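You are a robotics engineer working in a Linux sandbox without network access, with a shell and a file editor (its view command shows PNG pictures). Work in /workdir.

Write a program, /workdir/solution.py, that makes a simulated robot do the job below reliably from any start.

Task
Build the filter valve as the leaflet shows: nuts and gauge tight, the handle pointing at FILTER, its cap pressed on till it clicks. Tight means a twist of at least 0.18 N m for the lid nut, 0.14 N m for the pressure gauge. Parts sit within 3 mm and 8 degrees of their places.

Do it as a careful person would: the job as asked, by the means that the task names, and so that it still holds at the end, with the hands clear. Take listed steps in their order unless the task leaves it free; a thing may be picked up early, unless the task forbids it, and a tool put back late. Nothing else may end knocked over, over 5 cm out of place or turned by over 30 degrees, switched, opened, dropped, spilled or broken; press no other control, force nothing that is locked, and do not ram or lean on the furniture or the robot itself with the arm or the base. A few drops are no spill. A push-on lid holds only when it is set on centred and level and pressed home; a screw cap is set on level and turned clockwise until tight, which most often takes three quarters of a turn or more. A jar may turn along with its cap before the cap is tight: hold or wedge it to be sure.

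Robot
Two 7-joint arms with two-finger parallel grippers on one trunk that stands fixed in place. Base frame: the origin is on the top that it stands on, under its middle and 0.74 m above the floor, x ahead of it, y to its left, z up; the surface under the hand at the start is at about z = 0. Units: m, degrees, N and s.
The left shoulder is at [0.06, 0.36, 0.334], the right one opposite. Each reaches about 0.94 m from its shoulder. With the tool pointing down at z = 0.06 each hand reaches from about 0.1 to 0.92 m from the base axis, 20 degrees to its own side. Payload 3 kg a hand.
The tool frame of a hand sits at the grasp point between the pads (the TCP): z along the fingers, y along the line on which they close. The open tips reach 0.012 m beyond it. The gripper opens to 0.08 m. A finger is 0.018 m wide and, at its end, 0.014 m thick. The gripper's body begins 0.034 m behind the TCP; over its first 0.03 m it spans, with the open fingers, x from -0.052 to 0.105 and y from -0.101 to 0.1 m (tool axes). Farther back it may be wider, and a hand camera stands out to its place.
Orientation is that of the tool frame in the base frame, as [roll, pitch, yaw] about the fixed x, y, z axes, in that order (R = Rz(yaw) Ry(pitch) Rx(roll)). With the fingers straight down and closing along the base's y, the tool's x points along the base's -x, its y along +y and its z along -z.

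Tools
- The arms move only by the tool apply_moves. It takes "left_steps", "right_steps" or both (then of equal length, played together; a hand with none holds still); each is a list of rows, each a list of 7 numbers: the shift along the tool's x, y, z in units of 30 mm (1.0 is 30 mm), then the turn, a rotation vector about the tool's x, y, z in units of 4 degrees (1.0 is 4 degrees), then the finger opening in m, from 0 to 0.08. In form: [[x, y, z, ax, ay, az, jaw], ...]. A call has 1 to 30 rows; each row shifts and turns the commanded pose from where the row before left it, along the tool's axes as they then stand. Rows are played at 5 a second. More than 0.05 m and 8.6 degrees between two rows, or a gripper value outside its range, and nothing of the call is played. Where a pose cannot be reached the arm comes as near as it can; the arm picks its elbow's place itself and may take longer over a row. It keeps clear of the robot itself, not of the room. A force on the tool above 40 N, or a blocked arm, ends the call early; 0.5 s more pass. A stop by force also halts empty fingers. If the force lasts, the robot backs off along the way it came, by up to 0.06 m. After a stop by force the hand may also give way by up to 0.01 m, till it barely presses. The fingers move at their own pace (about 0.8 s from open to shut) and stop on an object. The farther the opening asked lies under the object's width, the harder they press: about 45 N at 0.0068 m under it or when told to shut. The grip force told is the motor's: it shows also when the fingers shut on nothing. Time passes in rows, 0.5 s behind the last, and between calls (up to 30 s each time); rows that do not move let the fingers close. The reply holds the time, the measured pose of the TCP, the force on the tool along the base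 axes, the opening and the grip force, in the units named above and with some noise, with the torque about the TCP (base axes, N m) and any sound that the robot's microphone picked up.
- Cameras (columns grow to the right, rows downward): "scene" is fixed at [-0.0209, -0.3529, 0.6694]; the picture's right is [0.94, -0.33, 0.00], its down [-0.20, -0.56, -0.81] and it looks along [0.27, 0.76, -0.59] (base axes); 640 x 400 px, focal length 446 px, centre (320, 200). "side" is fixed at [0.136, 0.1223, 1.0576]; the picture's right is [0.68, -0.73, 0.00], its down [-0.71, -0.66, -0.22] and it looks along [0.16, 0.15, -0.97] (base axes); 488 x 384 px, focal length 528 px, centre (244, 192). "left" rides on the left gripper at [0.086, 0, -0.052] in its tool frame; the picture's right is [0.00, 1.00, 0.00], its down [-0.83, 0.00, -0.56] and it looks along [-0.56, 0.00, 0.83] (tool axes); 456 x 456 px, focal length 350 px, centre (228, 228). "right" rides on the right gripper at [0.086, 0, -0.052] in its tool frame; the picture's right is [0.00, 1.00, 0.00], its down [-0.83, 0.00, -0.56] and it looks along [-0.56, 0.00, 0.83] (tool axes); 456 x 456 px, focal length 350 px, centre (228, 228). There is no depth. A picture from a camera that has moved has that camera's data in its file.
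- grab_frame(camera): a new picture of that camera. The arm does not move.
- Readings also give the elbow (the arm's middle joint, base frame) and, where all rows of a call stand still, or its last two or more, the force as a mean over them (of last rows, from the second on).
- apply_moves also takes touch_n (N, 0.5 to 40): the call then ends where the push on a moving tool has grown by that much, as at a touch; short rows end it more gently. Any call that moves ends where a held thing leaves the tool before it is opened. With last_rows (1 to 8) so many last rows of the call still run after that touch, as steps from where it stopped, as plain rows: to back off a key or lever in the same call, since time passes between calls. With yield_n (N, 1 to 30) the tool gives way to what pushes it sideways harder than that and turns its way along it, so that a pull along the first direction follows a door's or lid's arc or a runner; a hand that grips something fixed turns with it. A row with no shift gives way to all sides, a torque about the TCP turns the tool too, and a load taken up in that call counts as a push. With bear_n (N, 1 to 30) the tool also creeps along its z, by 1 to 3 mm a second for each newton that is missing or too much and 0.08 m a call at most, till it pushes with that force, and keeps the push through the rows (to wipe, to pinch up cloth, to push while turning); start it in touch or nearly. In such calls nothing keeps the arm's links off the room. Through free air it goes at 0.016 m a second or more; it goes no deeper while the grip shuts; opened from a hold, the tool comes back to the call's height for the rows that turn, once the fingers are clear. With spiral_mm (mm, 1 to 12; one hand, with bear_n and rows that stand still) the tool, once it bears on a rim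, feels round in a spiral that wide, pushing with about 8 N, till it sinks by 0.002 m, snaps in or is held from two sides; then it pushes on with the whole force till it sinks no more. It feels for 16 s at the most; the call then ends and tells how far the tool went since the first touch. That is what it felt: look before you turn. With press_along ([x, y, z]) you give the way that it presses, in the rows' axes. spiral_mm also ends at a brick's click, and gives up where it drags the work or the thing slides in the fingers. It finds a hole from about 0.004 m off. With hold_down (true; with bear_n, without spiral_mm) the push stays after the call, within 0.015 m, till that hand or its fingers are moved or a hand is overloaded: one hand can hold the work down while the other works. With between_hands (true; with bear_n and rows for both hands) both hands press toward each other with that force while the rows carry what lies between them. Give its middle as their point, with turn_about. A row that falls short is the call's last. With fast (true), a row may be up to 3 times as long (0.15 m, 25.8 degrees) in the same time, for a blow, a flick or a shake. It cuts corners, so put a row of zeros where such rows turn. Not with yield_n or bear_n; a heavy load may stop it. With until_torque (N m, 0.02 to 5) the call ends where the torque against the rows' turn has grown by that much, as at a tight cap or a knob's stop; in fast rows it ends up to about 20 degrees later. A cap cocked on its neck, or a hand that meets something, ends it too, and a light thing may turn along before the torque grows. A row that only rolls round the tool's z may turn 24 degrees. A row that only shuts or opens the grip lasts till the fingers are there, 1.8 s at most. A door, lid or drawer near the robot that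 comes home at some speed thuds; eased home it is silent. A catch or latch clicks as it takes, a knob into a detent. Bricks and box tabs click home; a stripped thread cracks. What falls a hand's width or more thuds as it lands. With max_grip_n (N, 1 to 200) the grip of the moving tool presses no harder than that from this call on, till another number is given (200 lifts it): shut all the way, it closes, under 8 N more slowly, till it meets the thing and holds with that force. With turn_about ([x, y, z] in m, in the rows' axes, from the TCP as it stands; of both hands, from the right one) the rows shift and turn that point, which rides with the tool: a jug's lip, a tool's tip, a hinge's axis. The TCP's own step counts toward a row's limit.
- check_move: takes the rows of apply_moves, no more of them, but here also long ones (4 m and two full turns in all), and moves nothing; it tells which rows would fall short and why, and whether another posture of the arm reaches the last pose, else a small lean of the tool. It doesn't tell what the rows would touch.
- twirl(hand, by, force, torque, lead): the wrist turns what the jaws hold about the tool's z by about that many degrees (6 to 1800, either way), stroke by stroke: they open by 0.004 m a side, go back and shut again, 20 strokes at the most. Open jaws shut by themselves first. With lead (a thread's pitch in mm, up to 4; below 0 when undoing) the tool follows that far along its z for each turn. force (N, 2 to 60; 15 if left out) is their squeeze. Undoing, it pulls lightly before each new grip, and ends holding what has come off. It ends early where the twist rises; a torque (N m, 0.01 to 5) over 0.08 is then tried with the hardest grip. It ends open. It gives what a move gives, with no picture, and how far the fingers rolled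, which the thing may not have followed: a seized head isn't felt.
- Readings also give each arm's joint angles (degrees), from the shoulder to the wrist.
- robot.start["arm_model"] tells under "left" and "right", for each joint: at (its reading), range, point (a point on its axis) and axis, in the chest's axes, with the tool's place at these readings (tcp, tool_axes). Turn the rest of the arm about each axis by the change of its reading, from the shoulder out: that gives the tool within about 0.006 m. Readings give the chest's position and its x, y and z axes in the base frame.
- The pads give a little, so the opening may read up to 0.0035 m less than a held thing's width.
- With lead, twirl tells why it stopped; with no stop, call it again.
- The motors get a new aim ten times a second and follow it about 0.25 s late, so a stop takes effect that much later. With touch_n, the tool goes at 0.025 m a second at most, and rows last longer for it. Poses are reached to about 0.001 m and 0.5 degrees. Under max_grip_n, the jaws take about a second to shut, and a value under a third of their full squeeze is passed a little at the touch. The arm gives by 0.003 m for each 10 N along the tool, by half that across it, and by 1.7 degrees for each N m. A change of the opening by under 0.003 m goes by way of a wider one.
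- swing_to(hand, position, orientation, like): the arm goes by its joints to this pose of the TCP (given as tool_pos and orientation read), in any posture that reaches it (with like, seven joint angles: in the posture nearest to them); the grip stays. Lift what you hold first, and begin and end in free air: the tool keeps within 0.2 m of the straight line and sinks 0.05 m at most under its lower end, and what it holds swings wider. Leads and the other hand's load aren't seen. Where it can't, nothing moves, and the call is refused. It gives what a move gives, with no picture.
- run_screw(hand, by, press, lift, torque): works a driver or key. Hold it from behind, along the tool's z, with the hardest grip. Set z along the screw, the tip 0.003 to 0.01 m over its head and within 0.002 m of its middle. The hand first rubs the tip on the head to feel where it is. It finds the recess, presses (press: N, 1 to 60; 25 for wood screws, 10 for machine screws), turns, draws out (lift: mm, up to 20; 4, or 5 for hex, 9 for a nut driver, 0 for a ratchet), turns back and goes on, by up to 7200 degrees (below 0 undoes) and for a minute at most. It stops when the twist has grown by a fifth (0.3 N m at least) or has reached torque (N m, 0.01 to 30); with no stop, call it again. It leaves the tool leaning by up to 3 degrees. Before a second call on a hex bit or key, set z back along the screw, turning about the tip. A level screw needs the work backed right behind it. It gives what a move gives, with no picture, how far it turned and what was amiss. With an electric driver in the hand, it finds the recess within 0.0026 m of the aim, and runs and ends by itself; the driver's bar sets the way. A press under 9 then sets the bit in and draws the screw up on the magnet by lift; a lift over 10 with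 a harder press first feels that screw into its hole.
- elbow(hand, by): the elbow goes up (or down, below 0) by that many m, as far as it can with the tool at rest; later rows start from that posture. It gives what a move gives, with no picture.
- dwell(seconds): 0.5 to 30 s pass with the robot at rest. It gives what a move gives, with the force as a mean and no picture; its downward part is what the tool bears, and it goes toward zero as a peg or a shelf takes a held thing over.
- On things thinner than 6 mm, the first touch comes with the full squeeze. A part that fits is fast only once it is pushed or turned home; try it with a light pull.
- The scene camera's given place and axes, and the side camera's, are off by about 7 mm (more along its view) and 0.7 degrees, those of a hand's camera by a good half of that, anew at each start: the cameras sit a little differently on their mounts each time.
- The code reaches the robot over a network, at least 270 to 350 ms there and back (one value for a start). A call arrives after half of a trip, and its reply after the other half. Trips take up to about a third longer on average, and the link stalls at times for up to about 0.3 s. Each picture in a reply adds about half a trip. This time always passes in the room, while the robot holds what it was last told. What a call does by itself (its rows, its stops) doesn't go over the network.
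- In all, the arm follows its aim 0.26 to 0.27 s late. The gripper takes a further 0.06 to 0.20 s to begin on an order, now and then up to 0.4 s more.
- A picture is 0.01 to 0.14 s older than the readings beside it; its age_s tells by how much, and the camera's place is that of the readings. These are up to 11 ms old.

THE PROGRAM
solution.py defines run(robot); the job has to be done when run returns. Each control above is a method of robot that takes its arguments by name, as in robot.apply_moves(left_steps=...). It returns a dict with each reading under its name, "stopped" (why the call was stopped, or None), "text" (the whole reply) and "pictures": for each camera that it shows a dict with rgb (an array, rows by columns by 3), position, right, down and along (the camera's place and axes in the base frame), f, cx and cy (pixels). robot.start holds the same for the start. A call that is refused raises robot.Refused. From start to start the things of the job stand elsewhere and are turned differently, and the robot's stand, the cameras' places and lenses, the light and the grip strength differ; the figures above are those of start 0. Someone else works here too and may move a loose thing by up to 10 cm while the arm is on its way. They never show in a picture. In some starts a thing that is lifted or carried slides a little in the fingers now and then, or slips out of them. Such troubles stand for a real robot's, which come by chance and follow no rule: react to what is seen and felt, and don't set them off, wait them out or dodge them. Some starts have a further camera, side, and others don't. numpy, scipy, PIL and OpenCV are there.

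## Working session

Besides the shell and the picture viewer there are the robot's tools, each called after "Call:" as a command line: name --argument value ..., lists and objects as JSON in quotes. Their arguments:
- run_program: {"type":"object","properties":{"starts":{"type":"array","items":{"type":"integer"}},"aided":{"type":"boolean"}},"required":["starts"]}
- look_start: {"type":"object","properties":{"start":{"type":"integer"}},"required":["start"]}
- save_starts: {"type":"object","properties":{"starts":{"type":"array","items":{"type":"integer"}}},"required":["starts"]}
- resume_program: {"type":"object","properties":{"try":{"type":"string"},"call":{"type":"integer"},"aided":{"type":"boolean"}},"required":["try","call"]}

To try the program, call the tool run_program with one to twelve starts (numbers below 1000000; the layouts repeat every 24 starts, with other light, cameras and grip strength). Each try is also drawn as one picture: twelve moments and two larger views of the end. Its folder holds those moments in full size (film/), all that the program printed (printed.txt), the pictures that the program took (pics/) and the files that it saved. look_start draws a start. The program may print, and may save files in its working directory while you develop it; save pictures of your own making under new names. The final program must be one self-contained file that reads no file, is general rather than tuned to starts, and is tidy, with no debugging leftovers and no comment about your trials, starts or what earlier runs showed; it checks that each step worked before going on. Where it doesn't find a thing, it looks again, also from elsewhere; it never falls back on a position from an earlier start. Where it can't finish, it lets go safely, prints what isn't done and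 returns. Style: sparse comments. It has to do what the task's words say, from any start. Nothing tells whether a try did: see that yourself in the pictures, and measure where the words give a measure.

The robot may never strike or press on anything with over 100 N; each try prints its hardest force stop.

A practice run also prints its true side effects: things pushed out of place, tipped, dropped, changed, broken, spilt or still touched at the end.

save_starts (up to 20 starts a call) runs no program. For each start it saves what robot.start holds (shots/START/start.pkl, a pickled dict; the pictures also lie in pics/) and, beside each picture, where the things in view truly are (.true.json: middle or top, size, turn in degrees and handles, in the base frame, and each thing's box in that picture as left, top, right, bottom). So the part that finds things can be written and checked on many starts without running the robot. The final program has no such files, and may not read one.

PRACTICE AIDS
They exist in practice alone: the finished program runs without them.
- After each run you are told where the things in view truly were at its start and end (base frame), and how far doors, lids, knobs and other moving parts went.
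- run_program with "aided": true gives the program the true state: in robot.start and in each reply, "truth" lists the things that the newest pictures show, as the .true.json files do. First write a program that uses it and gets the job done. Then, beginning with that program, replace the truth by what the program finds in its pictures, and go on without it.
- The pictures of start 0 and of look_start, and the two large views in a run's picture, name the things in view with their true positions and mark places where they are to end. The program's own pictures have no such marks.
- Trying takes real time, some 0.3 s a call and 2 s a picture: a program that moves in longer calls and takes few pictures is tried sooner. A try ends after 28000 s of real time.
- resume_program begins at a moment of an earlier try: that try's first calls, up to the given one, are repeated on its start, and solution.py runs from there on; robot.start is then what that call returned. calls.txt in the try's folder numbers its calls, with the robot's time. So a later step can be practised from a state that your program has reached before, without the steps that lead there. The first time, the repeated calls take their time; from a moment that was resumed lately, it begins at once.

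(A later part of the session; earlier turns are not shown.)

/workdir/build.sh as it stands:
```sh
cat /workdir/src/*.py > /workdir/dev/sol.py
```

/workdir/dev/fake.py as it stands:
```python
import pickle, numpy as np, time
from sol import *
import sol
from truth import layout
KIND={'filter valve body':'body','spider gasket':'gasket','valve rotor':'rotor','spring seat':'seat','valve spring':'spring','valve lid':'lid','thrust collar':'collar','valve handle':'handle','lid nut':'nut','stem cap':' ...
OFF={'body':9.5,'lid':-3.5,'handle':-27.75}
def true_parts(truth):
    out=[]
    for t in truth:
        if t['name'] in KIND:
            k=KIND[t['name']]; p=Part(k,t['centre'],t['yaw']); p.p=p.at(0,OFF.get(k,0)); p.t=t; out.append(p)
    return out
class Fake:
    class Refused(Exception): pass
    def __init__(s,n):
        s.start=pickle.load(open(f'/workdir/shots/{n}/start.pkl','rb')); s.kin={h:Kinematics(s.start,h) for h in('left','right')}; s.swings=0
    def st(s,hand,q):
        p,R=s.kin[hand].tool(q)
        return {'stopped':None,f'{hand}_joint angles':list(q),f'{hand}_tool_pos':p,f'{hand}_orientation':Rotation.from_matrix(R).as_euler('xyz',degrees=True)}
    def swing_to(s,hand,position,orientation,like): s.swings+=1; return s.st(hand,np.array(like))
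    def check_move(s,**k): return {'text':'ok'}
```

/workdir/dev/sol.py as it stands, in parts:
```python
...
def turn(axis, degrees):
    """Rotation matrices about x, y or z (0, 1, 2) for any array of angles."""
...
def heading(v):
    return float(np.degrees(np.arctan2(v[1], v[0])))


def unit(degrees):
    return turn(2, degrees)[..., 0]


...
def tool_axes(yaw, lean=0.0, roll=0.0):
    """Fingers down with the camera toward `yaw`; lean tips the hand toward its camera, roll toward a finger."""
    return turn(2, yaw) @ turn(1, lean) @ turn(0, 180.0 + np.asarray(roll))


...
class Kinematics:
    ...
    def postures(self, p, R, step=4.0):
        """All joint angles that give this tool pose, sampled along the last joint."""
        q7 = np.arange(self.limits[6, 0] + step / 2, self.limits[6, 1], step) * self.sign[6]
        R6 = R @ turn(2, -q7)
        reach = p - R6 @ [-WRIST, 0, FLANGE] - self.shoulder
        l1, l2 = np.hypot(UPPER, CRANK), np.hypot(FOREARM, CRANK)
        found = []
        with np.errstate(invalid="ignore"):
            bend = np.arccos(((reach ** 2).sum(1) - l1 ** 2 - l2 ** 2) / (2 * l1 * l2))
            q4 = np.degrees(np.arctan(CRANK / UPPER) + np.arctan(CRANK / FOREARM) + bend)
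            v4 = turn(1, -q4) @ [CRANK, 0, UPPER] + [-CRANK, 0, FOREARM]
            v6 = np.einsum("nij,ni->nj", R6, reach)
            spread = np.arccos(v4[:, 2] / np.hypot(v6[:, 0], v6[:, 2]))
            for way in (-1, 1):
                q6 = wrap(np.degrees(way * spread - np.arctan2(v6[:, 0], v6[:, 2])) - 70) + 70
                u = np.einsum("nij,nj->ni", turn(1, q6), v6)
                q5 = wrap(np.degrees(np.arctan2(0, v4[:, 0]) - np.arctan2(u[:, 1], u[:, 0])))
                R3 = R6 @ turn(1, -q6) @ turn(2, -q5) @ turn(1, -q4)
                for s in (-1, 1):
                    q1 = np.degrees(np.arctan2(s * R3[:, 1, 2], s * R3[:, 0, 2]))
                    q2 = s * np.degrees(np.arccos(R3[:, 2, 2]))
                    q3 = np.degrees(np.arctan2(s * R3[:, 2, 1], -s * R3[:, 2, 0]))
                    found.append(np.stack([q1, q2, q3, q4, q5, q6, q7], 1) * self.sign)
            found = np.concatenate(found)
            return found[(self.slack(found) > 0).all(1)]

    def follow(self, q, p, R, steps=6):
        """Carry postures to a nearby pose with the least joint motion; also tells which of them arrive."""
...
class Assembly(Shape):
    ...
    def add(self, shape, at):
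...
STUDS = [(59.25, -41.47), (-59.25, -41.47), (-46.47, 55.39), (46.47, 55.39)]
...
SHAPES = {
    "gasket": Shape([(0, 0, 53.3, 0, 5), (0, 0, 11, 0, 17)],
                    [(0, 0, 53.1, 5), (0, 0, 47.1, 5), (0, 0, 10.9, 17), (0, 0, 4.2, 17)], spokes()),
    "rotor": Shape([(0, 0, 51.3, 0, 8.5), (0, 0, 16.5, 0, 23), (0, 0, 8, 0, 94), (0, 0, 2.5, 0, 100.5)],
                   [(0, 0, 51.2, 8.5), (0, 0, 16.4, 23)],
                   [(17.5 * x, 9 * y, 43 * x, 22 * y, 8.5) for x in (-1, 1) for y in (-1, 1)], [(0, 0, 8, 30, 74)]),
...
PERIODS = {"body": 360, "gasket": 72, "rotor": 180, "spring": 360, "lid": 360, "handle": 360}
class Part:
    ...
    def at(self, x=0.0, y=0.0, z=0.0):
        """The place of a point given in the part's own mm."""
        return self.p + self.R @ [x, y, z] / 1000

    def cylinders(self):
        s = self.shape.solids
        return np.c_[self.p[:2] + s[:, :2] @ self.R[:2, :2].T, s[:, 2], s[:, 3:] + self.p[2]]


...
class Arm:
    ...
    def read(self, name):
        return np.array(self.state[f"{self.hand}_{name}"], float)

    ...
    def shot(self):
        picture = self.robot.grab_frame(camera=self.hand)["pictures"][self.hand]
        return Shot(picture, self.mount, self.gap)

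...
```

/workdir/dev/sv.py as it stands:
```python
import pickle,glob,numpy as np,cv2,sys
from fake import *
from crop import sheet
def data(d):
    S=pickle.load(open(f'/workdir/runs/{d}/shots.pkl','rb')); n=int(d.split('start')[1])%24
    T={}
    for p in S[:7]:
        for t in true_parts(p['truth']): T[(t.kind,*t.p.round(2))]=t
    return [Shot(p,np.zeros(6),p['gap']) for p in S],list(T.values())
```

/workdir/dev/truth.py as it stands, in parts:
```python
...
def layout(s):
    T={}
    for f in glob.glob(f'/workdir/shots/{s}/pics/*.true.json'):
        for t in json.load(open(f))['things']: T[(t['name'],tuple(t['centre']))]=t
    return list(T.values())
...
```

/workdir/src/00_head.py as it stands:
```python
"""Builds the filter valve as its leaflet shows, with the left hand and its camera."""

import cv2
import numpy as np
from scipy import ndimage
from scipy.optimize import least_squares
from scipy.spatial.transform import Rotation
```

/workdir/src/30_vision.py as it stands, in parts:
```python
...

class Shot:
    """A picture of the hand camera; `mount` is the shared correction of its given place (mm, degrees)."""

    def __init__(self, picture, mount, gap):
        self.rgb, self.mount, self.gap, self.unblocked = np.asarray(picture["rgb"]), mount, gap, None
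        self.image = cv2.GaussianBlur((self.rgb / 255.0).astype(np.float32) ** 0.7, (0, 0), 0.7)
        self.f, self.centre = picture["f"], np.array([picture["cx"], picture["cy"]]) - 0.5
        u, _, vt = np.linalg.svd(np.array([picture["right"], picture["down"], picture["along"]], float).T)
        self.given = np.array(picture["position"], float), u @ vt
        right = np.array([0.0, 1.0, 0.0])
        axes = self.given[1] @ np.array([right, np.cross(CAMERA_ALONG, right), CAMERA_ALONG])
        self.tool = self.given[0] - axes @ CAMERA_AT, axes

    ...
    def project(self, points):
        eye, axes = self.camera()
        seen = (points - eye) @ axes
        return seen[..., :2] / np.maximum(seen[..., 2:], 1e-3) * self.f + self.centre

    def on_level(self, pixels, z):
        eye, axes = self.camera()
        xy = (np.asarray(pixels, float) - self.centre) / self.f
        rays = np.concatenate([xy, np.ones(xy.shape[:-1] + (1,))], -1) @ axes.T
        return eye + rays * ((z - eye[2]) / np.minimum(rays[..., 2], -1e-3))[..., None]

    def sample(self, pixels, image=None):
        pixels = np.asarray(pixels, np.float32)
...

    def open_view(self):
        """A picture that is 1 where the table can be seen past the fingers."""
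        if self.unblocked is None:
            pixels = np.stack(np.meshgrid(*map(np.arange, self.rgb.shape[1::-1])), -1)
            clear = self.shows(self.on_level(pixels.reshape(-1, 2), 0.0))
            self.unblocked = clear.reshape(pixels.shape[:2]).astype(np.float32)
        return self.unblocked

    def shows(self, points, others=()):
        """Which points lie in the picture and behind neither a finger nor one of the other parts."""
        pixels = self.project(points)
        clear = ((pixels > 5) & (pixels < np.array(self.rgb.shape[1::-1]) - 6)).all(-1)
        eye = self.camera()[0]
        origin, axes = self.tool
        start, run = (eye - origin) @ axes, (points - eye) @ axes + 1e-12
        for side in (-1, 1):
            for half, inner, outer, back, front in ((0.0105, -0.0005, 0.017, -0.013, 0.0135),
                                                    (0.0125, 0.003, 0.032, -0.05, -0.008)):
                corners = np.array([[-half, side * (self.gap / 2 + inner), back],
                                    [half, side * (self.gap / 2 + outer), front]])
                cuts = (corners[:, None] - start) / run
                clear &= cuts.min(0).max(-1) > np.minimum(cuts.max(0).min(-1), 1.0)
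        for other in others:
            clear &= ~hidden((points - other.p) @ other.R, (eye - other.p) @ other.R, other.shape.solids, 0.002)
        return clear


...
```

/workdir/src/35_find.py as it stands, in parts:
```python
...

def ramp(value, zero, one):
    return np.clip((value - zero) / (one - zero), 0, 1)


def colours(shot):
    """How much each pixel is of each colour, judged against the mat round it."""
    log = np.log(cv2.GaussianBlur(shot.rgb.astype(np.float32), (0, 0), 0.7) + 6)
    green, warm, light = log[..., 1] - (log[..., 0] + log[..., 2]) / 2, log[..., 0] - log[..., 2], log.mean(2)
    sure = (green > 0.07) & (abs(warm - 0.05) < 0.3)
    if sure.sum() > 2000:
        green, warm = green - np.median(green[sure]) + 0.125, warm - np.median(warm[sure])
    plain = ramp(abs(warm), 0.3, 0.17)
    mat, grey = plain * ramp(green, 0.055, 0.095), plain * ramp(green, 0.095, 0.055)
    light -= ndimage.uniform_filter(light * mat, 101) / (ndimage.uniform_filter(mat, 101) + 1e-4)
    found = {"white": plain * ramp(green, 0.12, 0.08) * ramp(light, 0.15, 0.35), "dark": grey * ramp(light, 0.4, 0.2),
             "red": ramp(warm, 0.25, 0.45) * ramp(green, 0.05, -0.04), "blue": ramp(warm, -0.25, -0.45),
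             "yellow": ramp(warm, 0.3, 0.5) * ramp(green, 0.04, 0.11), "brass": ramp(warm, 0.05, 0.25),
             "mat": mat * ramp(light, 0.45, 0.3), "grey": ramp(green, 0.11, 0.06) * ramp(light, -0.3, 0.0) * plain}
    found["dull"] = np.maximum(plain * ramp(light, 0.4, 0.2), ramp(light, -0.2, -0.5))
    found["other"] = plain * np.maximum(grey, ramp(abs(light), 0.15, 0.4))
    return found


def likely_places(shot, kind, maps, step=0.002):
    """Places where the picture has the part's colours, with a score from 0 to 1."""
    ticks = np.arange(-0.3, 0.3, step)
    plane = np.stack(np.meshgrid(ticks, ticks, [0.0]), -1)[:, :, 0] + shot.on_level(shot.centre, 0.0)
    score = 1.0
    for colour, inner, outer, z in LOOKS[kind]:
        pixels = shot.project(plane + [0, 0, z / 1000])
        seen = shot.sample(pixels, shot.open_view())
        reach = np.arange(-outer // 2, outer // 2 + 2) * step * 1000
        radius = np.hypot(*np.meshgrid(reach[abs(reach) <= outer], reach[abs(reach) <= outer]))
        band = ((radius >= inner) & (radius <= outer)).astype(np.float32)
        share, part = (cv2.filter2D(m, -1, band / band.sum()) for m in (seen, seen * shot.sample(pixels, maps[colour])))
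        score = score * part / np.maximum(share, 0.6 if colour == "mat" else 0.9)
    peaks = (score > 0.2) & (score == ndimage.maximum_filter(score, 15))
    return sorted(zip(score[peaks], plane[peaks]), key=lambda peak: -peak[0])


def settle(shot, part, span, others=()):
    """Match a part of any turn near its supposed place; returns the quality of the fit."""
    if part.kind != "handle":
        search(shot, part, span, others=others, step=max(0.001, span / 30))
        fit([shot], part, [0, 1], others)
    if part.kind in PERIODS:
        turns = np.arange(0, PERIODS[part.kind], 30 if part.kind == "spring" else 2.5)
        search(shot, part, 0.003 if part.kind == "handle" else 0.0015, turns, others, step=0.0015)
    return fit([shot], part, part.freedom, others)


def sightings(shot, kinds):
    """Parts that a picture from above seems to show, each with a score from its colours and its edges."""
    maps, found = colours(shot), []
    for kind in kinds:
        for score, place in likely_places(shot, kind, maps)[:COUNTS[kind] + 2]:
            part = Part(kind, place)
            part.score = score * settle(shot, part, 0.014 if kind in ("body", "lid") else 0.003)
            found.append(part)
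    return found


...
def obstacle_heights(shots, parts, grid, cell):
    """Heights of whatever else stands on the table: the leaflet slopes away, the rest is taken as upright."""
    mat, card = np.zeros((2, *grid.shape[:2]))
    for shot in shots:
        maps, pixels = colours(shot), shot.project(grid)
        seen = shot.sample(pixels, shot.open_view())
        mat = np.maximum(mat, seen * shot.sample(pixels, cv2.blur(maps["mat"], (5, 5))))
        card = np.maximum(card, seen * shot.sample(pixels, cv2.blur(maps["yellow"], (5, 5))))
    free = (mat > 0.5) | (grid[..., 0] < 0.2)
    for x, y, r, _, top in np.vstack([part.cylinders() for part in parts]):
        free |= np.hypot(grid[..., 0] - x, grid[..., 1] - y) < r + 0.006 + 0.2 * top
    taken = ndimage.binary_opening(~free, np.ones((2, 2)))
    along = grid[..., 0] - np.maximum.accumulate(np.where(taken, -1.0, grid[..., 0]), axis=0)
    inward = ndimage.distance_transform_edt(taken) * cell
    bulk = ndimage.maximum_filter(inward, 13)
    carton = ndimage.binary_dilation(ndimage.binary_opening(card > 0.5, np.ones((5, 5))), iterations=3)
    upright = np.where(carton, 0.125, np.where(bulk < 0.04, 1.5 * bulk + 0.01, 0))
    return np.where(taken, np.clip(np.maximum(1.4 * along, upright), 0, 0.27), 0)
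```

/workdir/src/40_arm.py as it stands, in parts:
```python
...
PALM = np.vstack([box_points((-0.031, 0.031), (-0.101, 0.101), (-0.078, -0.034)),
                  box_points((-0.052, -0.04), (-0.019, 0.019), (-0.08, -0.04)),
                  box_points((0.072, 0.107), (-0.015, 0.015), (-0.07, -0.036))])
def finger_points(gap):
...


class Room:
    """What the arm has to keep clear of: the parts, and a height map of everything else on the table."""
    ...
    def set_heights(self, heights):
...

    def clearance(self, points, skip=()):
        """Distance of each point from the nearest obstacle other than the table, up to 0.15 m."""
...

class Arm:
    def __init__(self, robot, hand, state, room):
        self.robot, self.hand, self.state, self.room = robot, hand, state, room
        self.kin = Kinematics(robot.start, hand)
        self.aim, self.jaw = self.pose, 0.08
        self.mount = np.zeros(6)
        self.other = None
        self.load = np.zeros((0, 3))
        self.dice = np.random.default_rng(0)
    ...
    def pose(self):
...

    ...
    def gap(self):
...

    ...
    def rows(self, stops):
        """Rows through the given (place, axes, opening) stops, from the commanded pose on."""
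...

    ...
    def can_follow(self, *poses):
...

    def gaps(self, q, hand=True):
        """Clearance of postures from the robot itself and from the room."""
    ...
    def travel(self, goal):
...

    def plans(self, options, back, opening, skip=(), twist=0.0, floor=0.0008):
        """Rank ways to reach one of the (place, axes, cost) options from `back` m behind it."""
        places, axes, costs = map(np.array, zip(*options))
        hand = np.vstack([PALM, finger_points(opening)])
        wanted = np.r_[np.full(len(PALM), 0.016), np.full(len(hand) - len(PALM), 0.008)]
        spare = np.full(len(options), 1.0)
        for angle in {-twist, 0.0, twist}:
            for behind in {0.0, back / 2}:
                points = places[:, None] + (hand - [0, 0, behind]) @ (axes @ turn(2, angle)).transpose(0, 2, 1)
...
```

View /workdir/pics/a.png

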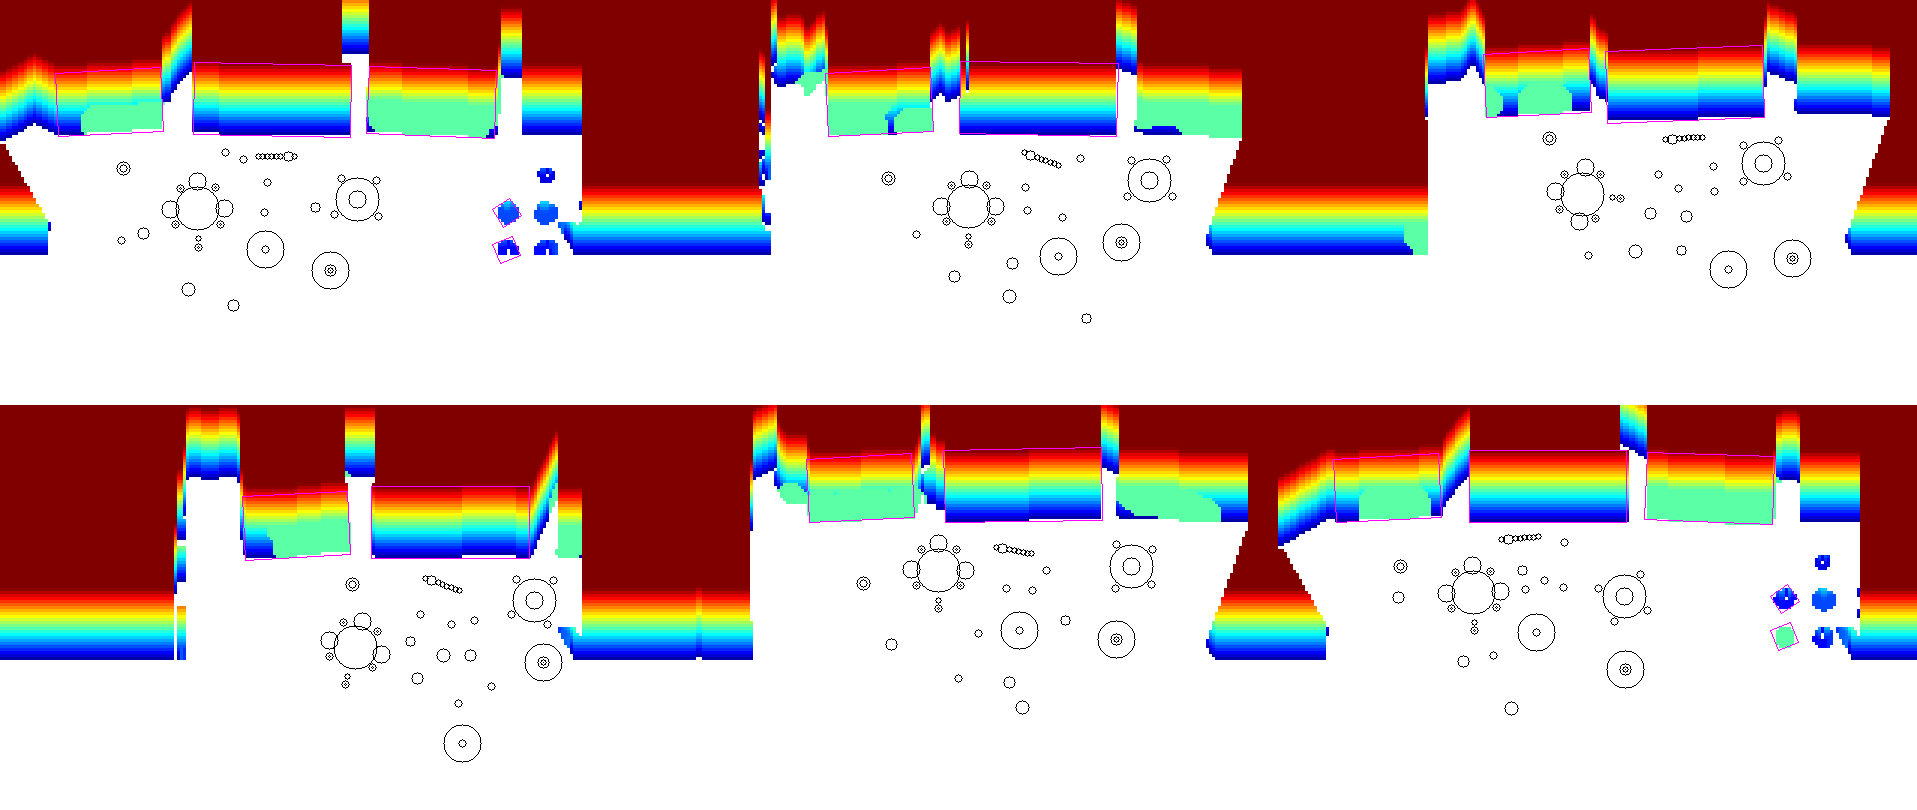

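```bash
cd /workdir; python - <<'E'
s=open('src/35_find.py').read()
s=s.replace('''        turns = np.arange(0, PERIODS[part.kind], 30 if part.kind == "spring" else 2.5)
''','''        turns = np.arange(0, PERIODS[part.kind], 30 if part.kind == "spring" else 2.5)
        solids = part.shape.solids
        tops = (solids[:, None, [0, 1, 4]] + 0.7 * solids[:, None, 2:3] * unit(np.arange(0, 360, 45))).reshape(-1, 3)
        tops = part.p + tops @ (part.R @ turn(2, turns)).transpose(0, 2, 1)
        bare = np.where(shot.shows(tops.reshape(-1, 3)).reshape(len(turns), -1),
                        shot.sample(shot.project(tops), shot.colours["mat"]), 0.1).mean(1)
        turns = turns[bare < bare.min() + 0.04] if part.kind in ("body", "lid", "handle") else turns
''')
s=s.replace('''def likely_places(shot, kind, maps, step=0.002):''','''def likely_places(shot, kind, step=0.002):''')
s=s.replace("shot.sample(pixels, maps[colour])","shot.sample(pixels, shot.colours[colour])").replace("shot.open_view()","shot.open_view")
s=s.replace("    maps, found = colours(shot), []\n","    found = []\n").replace("likely_places(shot, kind, maps)","likely_places(shot, kind)")
s=s.replace("        maps, pixels = colours(shot), shot.project(grid)\n","        maps, pixels = shot.colours, shot.project(grid)\n").replace('maps["yellow"], (5, 5)','maps["brass"], (5, 5)')
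s=s.replace('''    carton = ndimage.binary_dilation(ndimage.binary_opening(card > 0.5, np.ones((5, 5))), iterations=3)
''','''    carton = ndimage.binary_dilation(ndimage.binary_opening(card > 0.7, np.ones((7, 7))), np.ones((9, 5)))
''')
# move colours into Shot
i=s.index('def ramp'); j=s.index('def likely_places'); block=s[i:j]; s=s[:i]+s[j:]
open('src/35_find.py','w').write(s)
v=open('src/30_vision.py').read()
ramp,col=block.split('def colours(shot):\n')
col=''.join('    '+l if l.strip() else l for l in col.rstrip().replace('shot.','self.').splitlines(True))+'\n\n'
v=v.replace('class Shot:',ramp+'class Shot:')
i=v.index('    def open_view'); j=v.index('    def shows')
v=v[:i]+'''    @cached_property
    def colours(self):
'''+col+'''    @cached_property
    def open_view(self):
        """A picture that is 1 where the table can be seen past the fingers."""
        pixels = np.stack(np.meshgrid(*map(np.arange, self.rgb.shape[1::-1])), -1)
        return self.shows(self.on_level(pixels.reshape(-1, 2), 0.0)).reshape(pixels.shape[:2]).astype(np.float32)

'''+v[j:]
v=v.replace('self.gap, self.unblocked = np.asarray(picture["rgb"]), mount, gap, None','self.gap = np.asarray(picture["rgb"]), mount, gap')
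open('src/30_vision.py','w').write(v)
h=open('src/00_head.py').read().replace('import cv2','from functools import cached_property\n\nimport cv2').replace('from scipy.optimize import least_squares\n','')
open('src/00_head.py','w').write(h)
E
sh build.sh; cd dev; python t17.py '021_*'
```

```text
021_start1 | 15 | 15 | 8s
021_start12 | 15 | 15 | 8s
021_start20 | 15 | 15 | 7s
021_start23 | 15 | 15 | 7s | body 5mm 3deg s0.37 | rotor 2mm 52deg s0.59 | lid 4mm 0deg s0.53
021_start6 | 15 | 15 | 7s
021_start8 | 15 | 15 | 8s | body 6mm 0deg s0.42 | lid 6mm 0deg s0.52
```

View /workdir/pics/a.png

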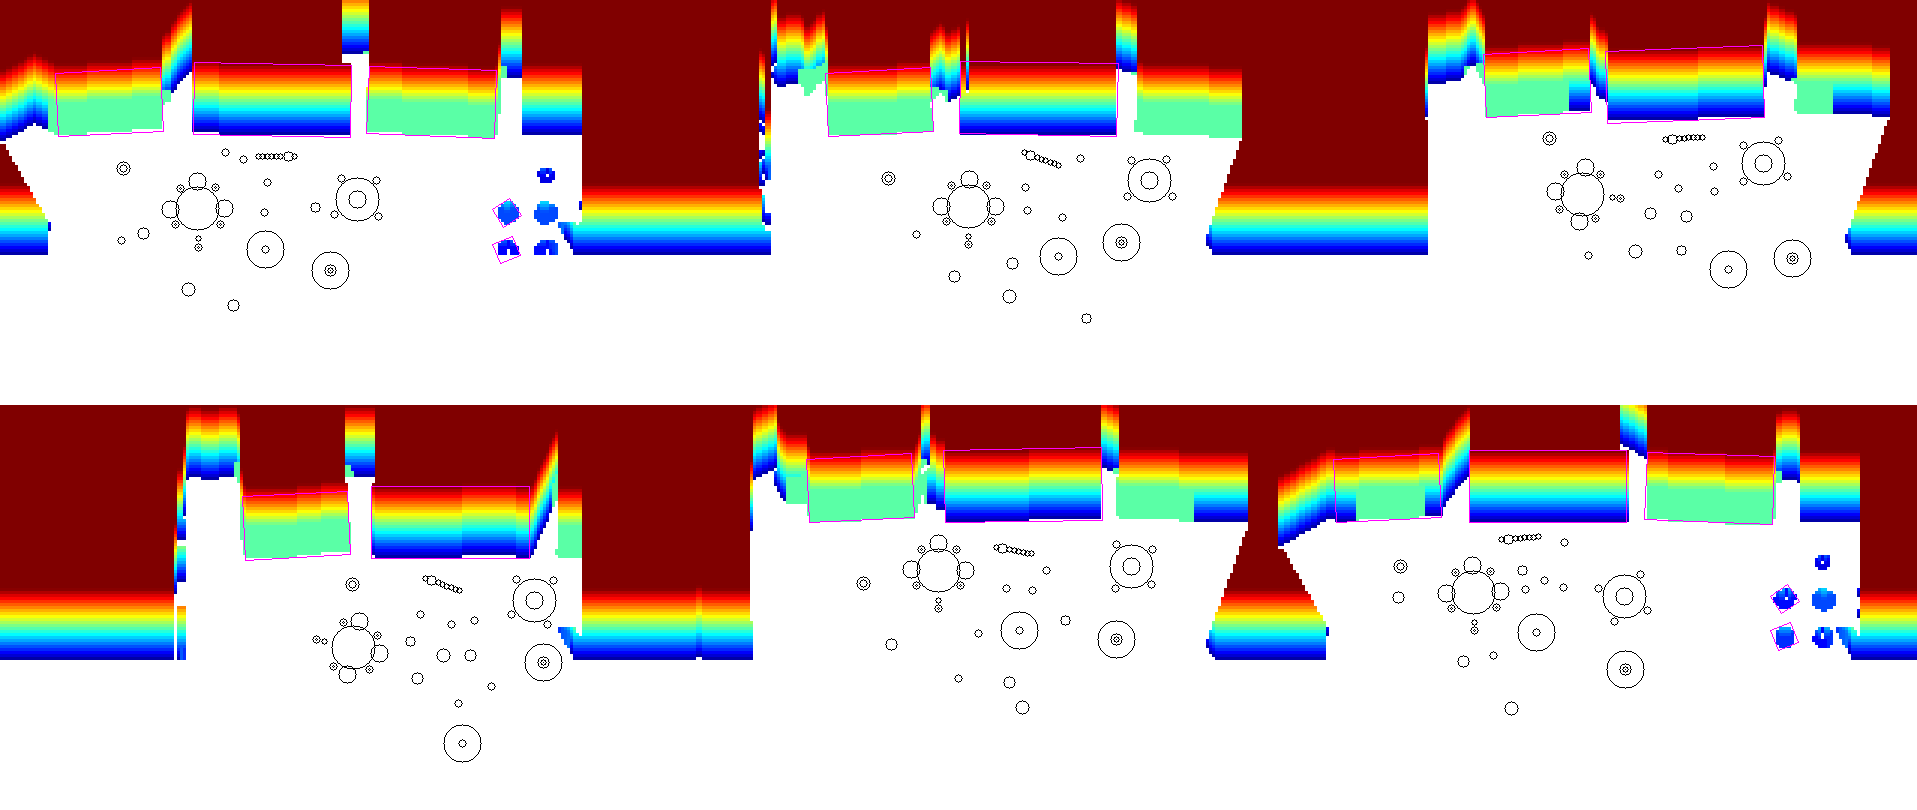

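```bash
cd /workdir; python - <<'E'
s=open('src/40_arm.py').read()
i=s.index('    def plans(')
s=s[:i]+'''    def plans(self, options, opening, skip=(), floor=0.0008):
        """Rank (poses, cost) options: swing to the first pose, then go through the others by rows."""
        places, axes = (np.array([[pose[k] for pose in poses] for poses, _ in options]) for k in (0, 1))
        hand = np.vstack([PALM, finger_points(opening)])
        wanted = np.r_[np.full(len(PALM), 0.016), np.full(len(hand) - len(PALM), 0.008)]
        points = places[:, :, None] + hand @ np.swapaxes(axes, -1, -2)
        spare = np.where(points[..., 2] < floor, -9, self.room.clearance(points, skip) / wanted).min((1, 2)).clip(max=1)
        costs = np.array([cost for _, cost in options]) + 3 * (1 - spare) ** 2 + 4 * (spare < 0.25)
        found, tried = [], 0
        for k in np.argsort(costs):
            if tried >= 24 or (tried >= 6 and costs[k] > min(f[0] for f in found) + 0.5):
                break
            first = self.kin.postures(places[k, 0], axes[k, 0]) if spare[k] > 0.05 else []
            if not len(first):
                continue
            chain, good = [first], True
            for p, R in options[k][0][1:]:
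                q, arrived = self.kin.follow(chain[-1], p, R)
                chain, good = chain + [q], good & arrived
            chain = np.array(chain)
            own, room = (gap.min(0) for gap in self.gaps(chain, hand=False))
            slack = self.kin.slack(chain).min((0, 2))
            good &= (slack > 3) & (own > 0.004) & (room > 0.01)
            cost = (costs[k] + 1.5 * np.clip(1 - slack / 20, 0, 1) ** 2 + 1.5 * np.clip(1 - own / 0.04, 0, 1) ** 2
                    + 2 * np.clip(1 - room / 0.06, 0, 1) ** 2 + np.linalg.norm(chain[:2] - first, axis=2).max(0) / 80
                    + np.linalg.norm((first - self.q) * [1, 1, 1, 1, 1, 1, 0.4], axis=1) / 500
                    + (first[:, 1] / 110) ** 4 + 0.5 * (first[:, 2] / 120) ** 2)
            chosen = []
            for i in np.flatnonzero(good)[np.argsort(cost[good])]:
                if len(chosen) < 3 and all(abs(first[i] - first[j]).max() > 40 for j in chosen):
                    chosen.append(i)
                    found.append((cost[i], k, first[i]))
            tried += bool(chosen)
        return sorted(found, key=lambda f: f[0])

    def approach(self, options, opening, **limits):
        """Go to the first pose of the best option that the arm can carry out; returns that option's poses."""
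        for _, k, posture in self.plans(options, opening, **limits)[:12]:
            poses = options[k][0]
            if self.travel(posture):
                self.aim = poses[0]
                if len(poses) == 1 or self.can_follow(*poses[1:]):
                    return poses
        raise OutOfReach("no way for the arm to get there")


def descent(p, R, back):
    return [(p - back * R[:, 2], R), (p, R)]
'''
s=s.replace('''class Arm:''','''class OutOfReach(Trouble):
    pass


class Arm:''')
open('src/40_arm.py','w').write(s)
s=open('src/35_find.py').read()
s=s.replace('''    mat, card = np.zeros((2, *grid.shape[:2]))
    for shot in shots:
        maps, pixels = shot.colours, shot.project(grid)
        seen = shot.sample(pixels, shot.open_view)
        mat = np.maximum(mat, seen * shot.sample(pixels, cv2.blur(maps["mat"], (5, 5))))
        card = np.maximum(card, seen * shot.sample(pixels, cv2.blur(maps["brass"], (5, 5))))
    free = (mat > 0.5) | (grid[..., 0] < 0.2)
    for x, y, r, _, top in np.vstack([part.cylinders() for part in parts]):
''','''    def seen(colour):
        return np.max([shot.sample(shot.project(grid), shot.open_view * cv2.blur(shot.colours[colour], (5, 5)))
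                       for shot in shots], axis=0)

    def patches(colour, size):
        return ndimage.binary_dilation(ndimage.binary_opening(seen(colour) > 0.6, np.ones((size, size))), np.ones((11, 5)))

    free = (seen("mat") > 0.5) | (grid[..., 0] < 0.2)
    for x, y, r, _, top in (cylinder for part in parts for cylinder in part.cylinders()):
''')
i=s.index('    inward = ndimage')
s=s[:i]+'''    bulk = ndimage.maximum_filter(ndimage.distance_transform_edt(taken) * cell, 13)
    leaflet = patches("grey", 2) & ~patches("brass", 7)
    upright = np.where(bulk < 0.04, 1.5 * bulk + 0.01, 0.125 * ~leaflet)
    return np.where(taken, np.clip(np.maximum(1.4 * along, upright), 0, 0.27), 0)
'''
open('src/35_find.py','w').write(s)
E
sh build.sh; cd dev; python t17.py '021_*' > /dev/null; cat >> fake.py <<'E'
PARK=np.array([-50.0, -35, 0, 125, 0, 90, -45])
def true_heights(room,n):
    """leaflet and cartons follow the table's shift"""
    L=layout(n); X,Y=room.grid[...,0],room.grid[...,1]; H=np.zeros(X.shape)
    c=[t for t in L if t['name'] not in KIND and ('leaflet' in t['name'] or 'carton' in t['name'])]
    body=[t for t in L if 'body' in t['name']][0]
    if c:
        t=c[0]; off={'filter valve leaflet':(.008,.375),'carton of backwash hose':(0,-.05),'carton of filter cartridges':(0,.76)}[t['name']]
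        dx,dy=t['centre'][0]-off[0],t['centre'][1]-off[1]
    else: dx,dy=.655,0 if body['centre'][1]>.45 else -.3
    H=np.where(abs(Y-dy-.375)<.22,np.clip((X-dx+.09)*1.4,0,.27),0)
    for y,w in((-.05,.17),(.76,.145)): H=np.where((abs(Y-dy-y)<w)&(X>dx-.093),np.clip((X-dx+.09)*1.4,.125,.27),H)
    return H
E
cat > t18.py <<'E'
from fake import *
import sys
for n in range(24):
    r=Fake(n); room=Room(); st=dict(r.start); A,B=(Arm(r,h,st,room) for h in('left','right')); A.other=B; B.other=A
    st.update(r.st('right',PARK)); room.parts=true_parts(layout(n)); room.set_heights(true_heights(room,n))
    b=[p for p in room.parts if p.kind=='body'][0]; b.shape.add(SHAPES['rotor'],np.array([0,0,.049])); b.shape.add(SHAPES['lid'],np.array([0,0,.06]))
    out=[]; t=time.time()
    for s in STUDS:
        p=b.at(*s,89); out_=heading(p-b.p); res=''
        for tw in(45,25):
            o=[(descent(p,R,.03)+[(p,R@turn(2,a)) for a in(-tw,0,tw)],0) for R in tool_axes(out_+np.arange(0,360,10))]
            f=A.plans(o,.036); res+=' %4.1f'%f[0][0] if f else '    X'
        out.append('%.2f:'%np.linalg.norm((p-A.kin.shoulder)[:2])+res)
    print(n,b.p[:2].round(2),'%.2f'%np.linalg.norm((b.p-A.kin.shoulder)[:2]),*out,'%.0fs'%(time.time()-t),sep=' | ')
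E
python t18.py
```

```text
0 | [0.45 0.54] | 0.43 | 0.37:  1.7  1.7 | 0.41:  1.5  1.5 | 0.49:    X    X | 0.46:    X    X | 1s
1 | [0.32 0.57] | 0.33 | 0.26:  2.7  2.7 | 0.35:  2.1  2.1 | 0.41:  1.9  1.5 | 0.35:  2.2  2.1 | 1s
2 | [0.37 0.28] | 0.32 | 0.30:  2.9  2.8 | 0.26:  3.1  2.8 | 0.36:  1.8  1.8 | 0.39:  2.0  1.8 | 1s
3 | [0.33 0.62] | 0.38 | 0.30:  2.7  2.7 | 0.39:  2.1  2.0 | 0.45:  1.8  1.5 | 0.39:  2.0  2.0 | 1s
4 | [0.33 0.62] | 0.37 | 0.30:  2.7  2.6 | 0.39:  2.0  2.0 | 0.45:  1.8  1.5 | 0.39:  2.1  2.0 | 1s
5 | [0.38 0.6 ] | 0.39 | 0.33:  2.4  2.3 | 0.40:  1.7  1.5 | 0.47:  1.7  1.5 | 0.42:  2.3  1.8 | 1s
6 | [0.44 0.3 ] | 0.38 | 0.36:  2.1  1.9 | 0.34:  2.2  2.2 | 0.43:    X    X | 0.44:    X    X | 1s
7 | [0.35 0.6 ] | 0.38 | 0.32:  2.5  2.4 | 0.37:  1.7  1.7 | 0.45:  1.7  1.5 | 0.42:  7.4  2.0 | 1s
8 | [0.38 0.59] | 0.39 | 0.32:  2.5  2.4 | 0.39:  1.9  1.9 | 0.46:  1.7  1.5 | 0.41:  2.5  2.0 | 1s
9 | [0.38 0.27] | 0.33 | 0.32:  2.8  2.6 | 0.28:  3.1  2.8 | 0.38:  1.7  1.6 | 0.40:  2.1  1.8 | 1s
10 | [0.38 0.57] | 0.38 | 0.32:  2.7  2.5 | 0.39:  1.6  1.6 | 0.45:  1.7  1.5 | 0.41:  2.5  2.0 | 1s
11 | [0.38 0.27] | 0.33 | 0.32:  2.8  2.7 | 0.28:  3.0  2.8 | 0.38:  1.8  1.7 | 0.40:  2.1  1.8 | 1s
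12 | [0.33 0.22] | 0.30 | 0.30:  2.9  2.8 | 0.24:  2.9  2.8 | 0.34:  2.2  2.2 | 0.38:  2.0  1.7 | 1s
13 | [0.38 0.57] | 0.38 | 0.32:  2.7  2.5 | 0.39:  1.6  1.6 | 0.45:  1.7  1.5 | 0.41:  2.5  2.0 | 1s
14 | [0.38 0.62] | 0.41 | 0.34:  2.1  2.1 | 0.42:  1.4  1.4 | 0.49:  1.7  1.5 | 0.43:  2.2  1.7 | 1s
15 | [0.29 0.62] | 0.35 | 0.28:  2.8  2.8 | 0.38:  1.7  1.7 | 0.42:  1.9  1.5 | 0.36:  2.0  1.9 | 1s
16 | [0.35 0.28] | 0.30 | 0.28:  2.7  2.7 | 0.25:  2.9  2.8 | 0.35:  2.1  2.0 | 0.36:  2.1  2.0 | 1s
17 | [0.37 0.59] | 0.39 | 0.32:  2.5  2.4 | 0.40:  1.6  1.6 | 0.46:  1.8  1.5 | 0.41:  2.1  1.9 | 1s
18 | [0.38 0.57] | 0.38 | 0.32:  2.7  2.5 | 0.39:  1.6  1.6 | 0.45:  1.7  1.5 | 0.41:  2.5  2.0 | 1s
19 | [0.33 0.52] | 0.31 | 0.25:  2.8  2.8 | 0.32:  2.4  2.4 | 0.39:  2.0  1.7 | 0.35:  2.8  2.1 | 1s
20 | [0.36 0.29] | 0.31 | 0.37:  2.2  2.0 | 0.26:  2.8  2.8 | 0.26:  2.9  2.8 | 0.35:  2.0  2.0 | 1s
21 | [0.36 0.68] | 0.44 | 0.36:  1.8  1.8 | 0.45:  1.5  1.5 | 0.51:  1.7  1.5 | 0.45:  2.0  1.6 | 1s
22 | [0.32 0.64] | 0.38 | 0.31:  2.7  2.6 | 0.39:  2.1  2.0 | 0.45:  1.8  1.5 | 0.39:  2.1  2.0 | 1s
23 | [0.23 0.16] | 0.26 | 0.19:  4.0  3.6 | 0.29:  2.8  2.8 | 0.34:  2.3  2.2 | 0.27:  2.8  2.8 | 1s
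```

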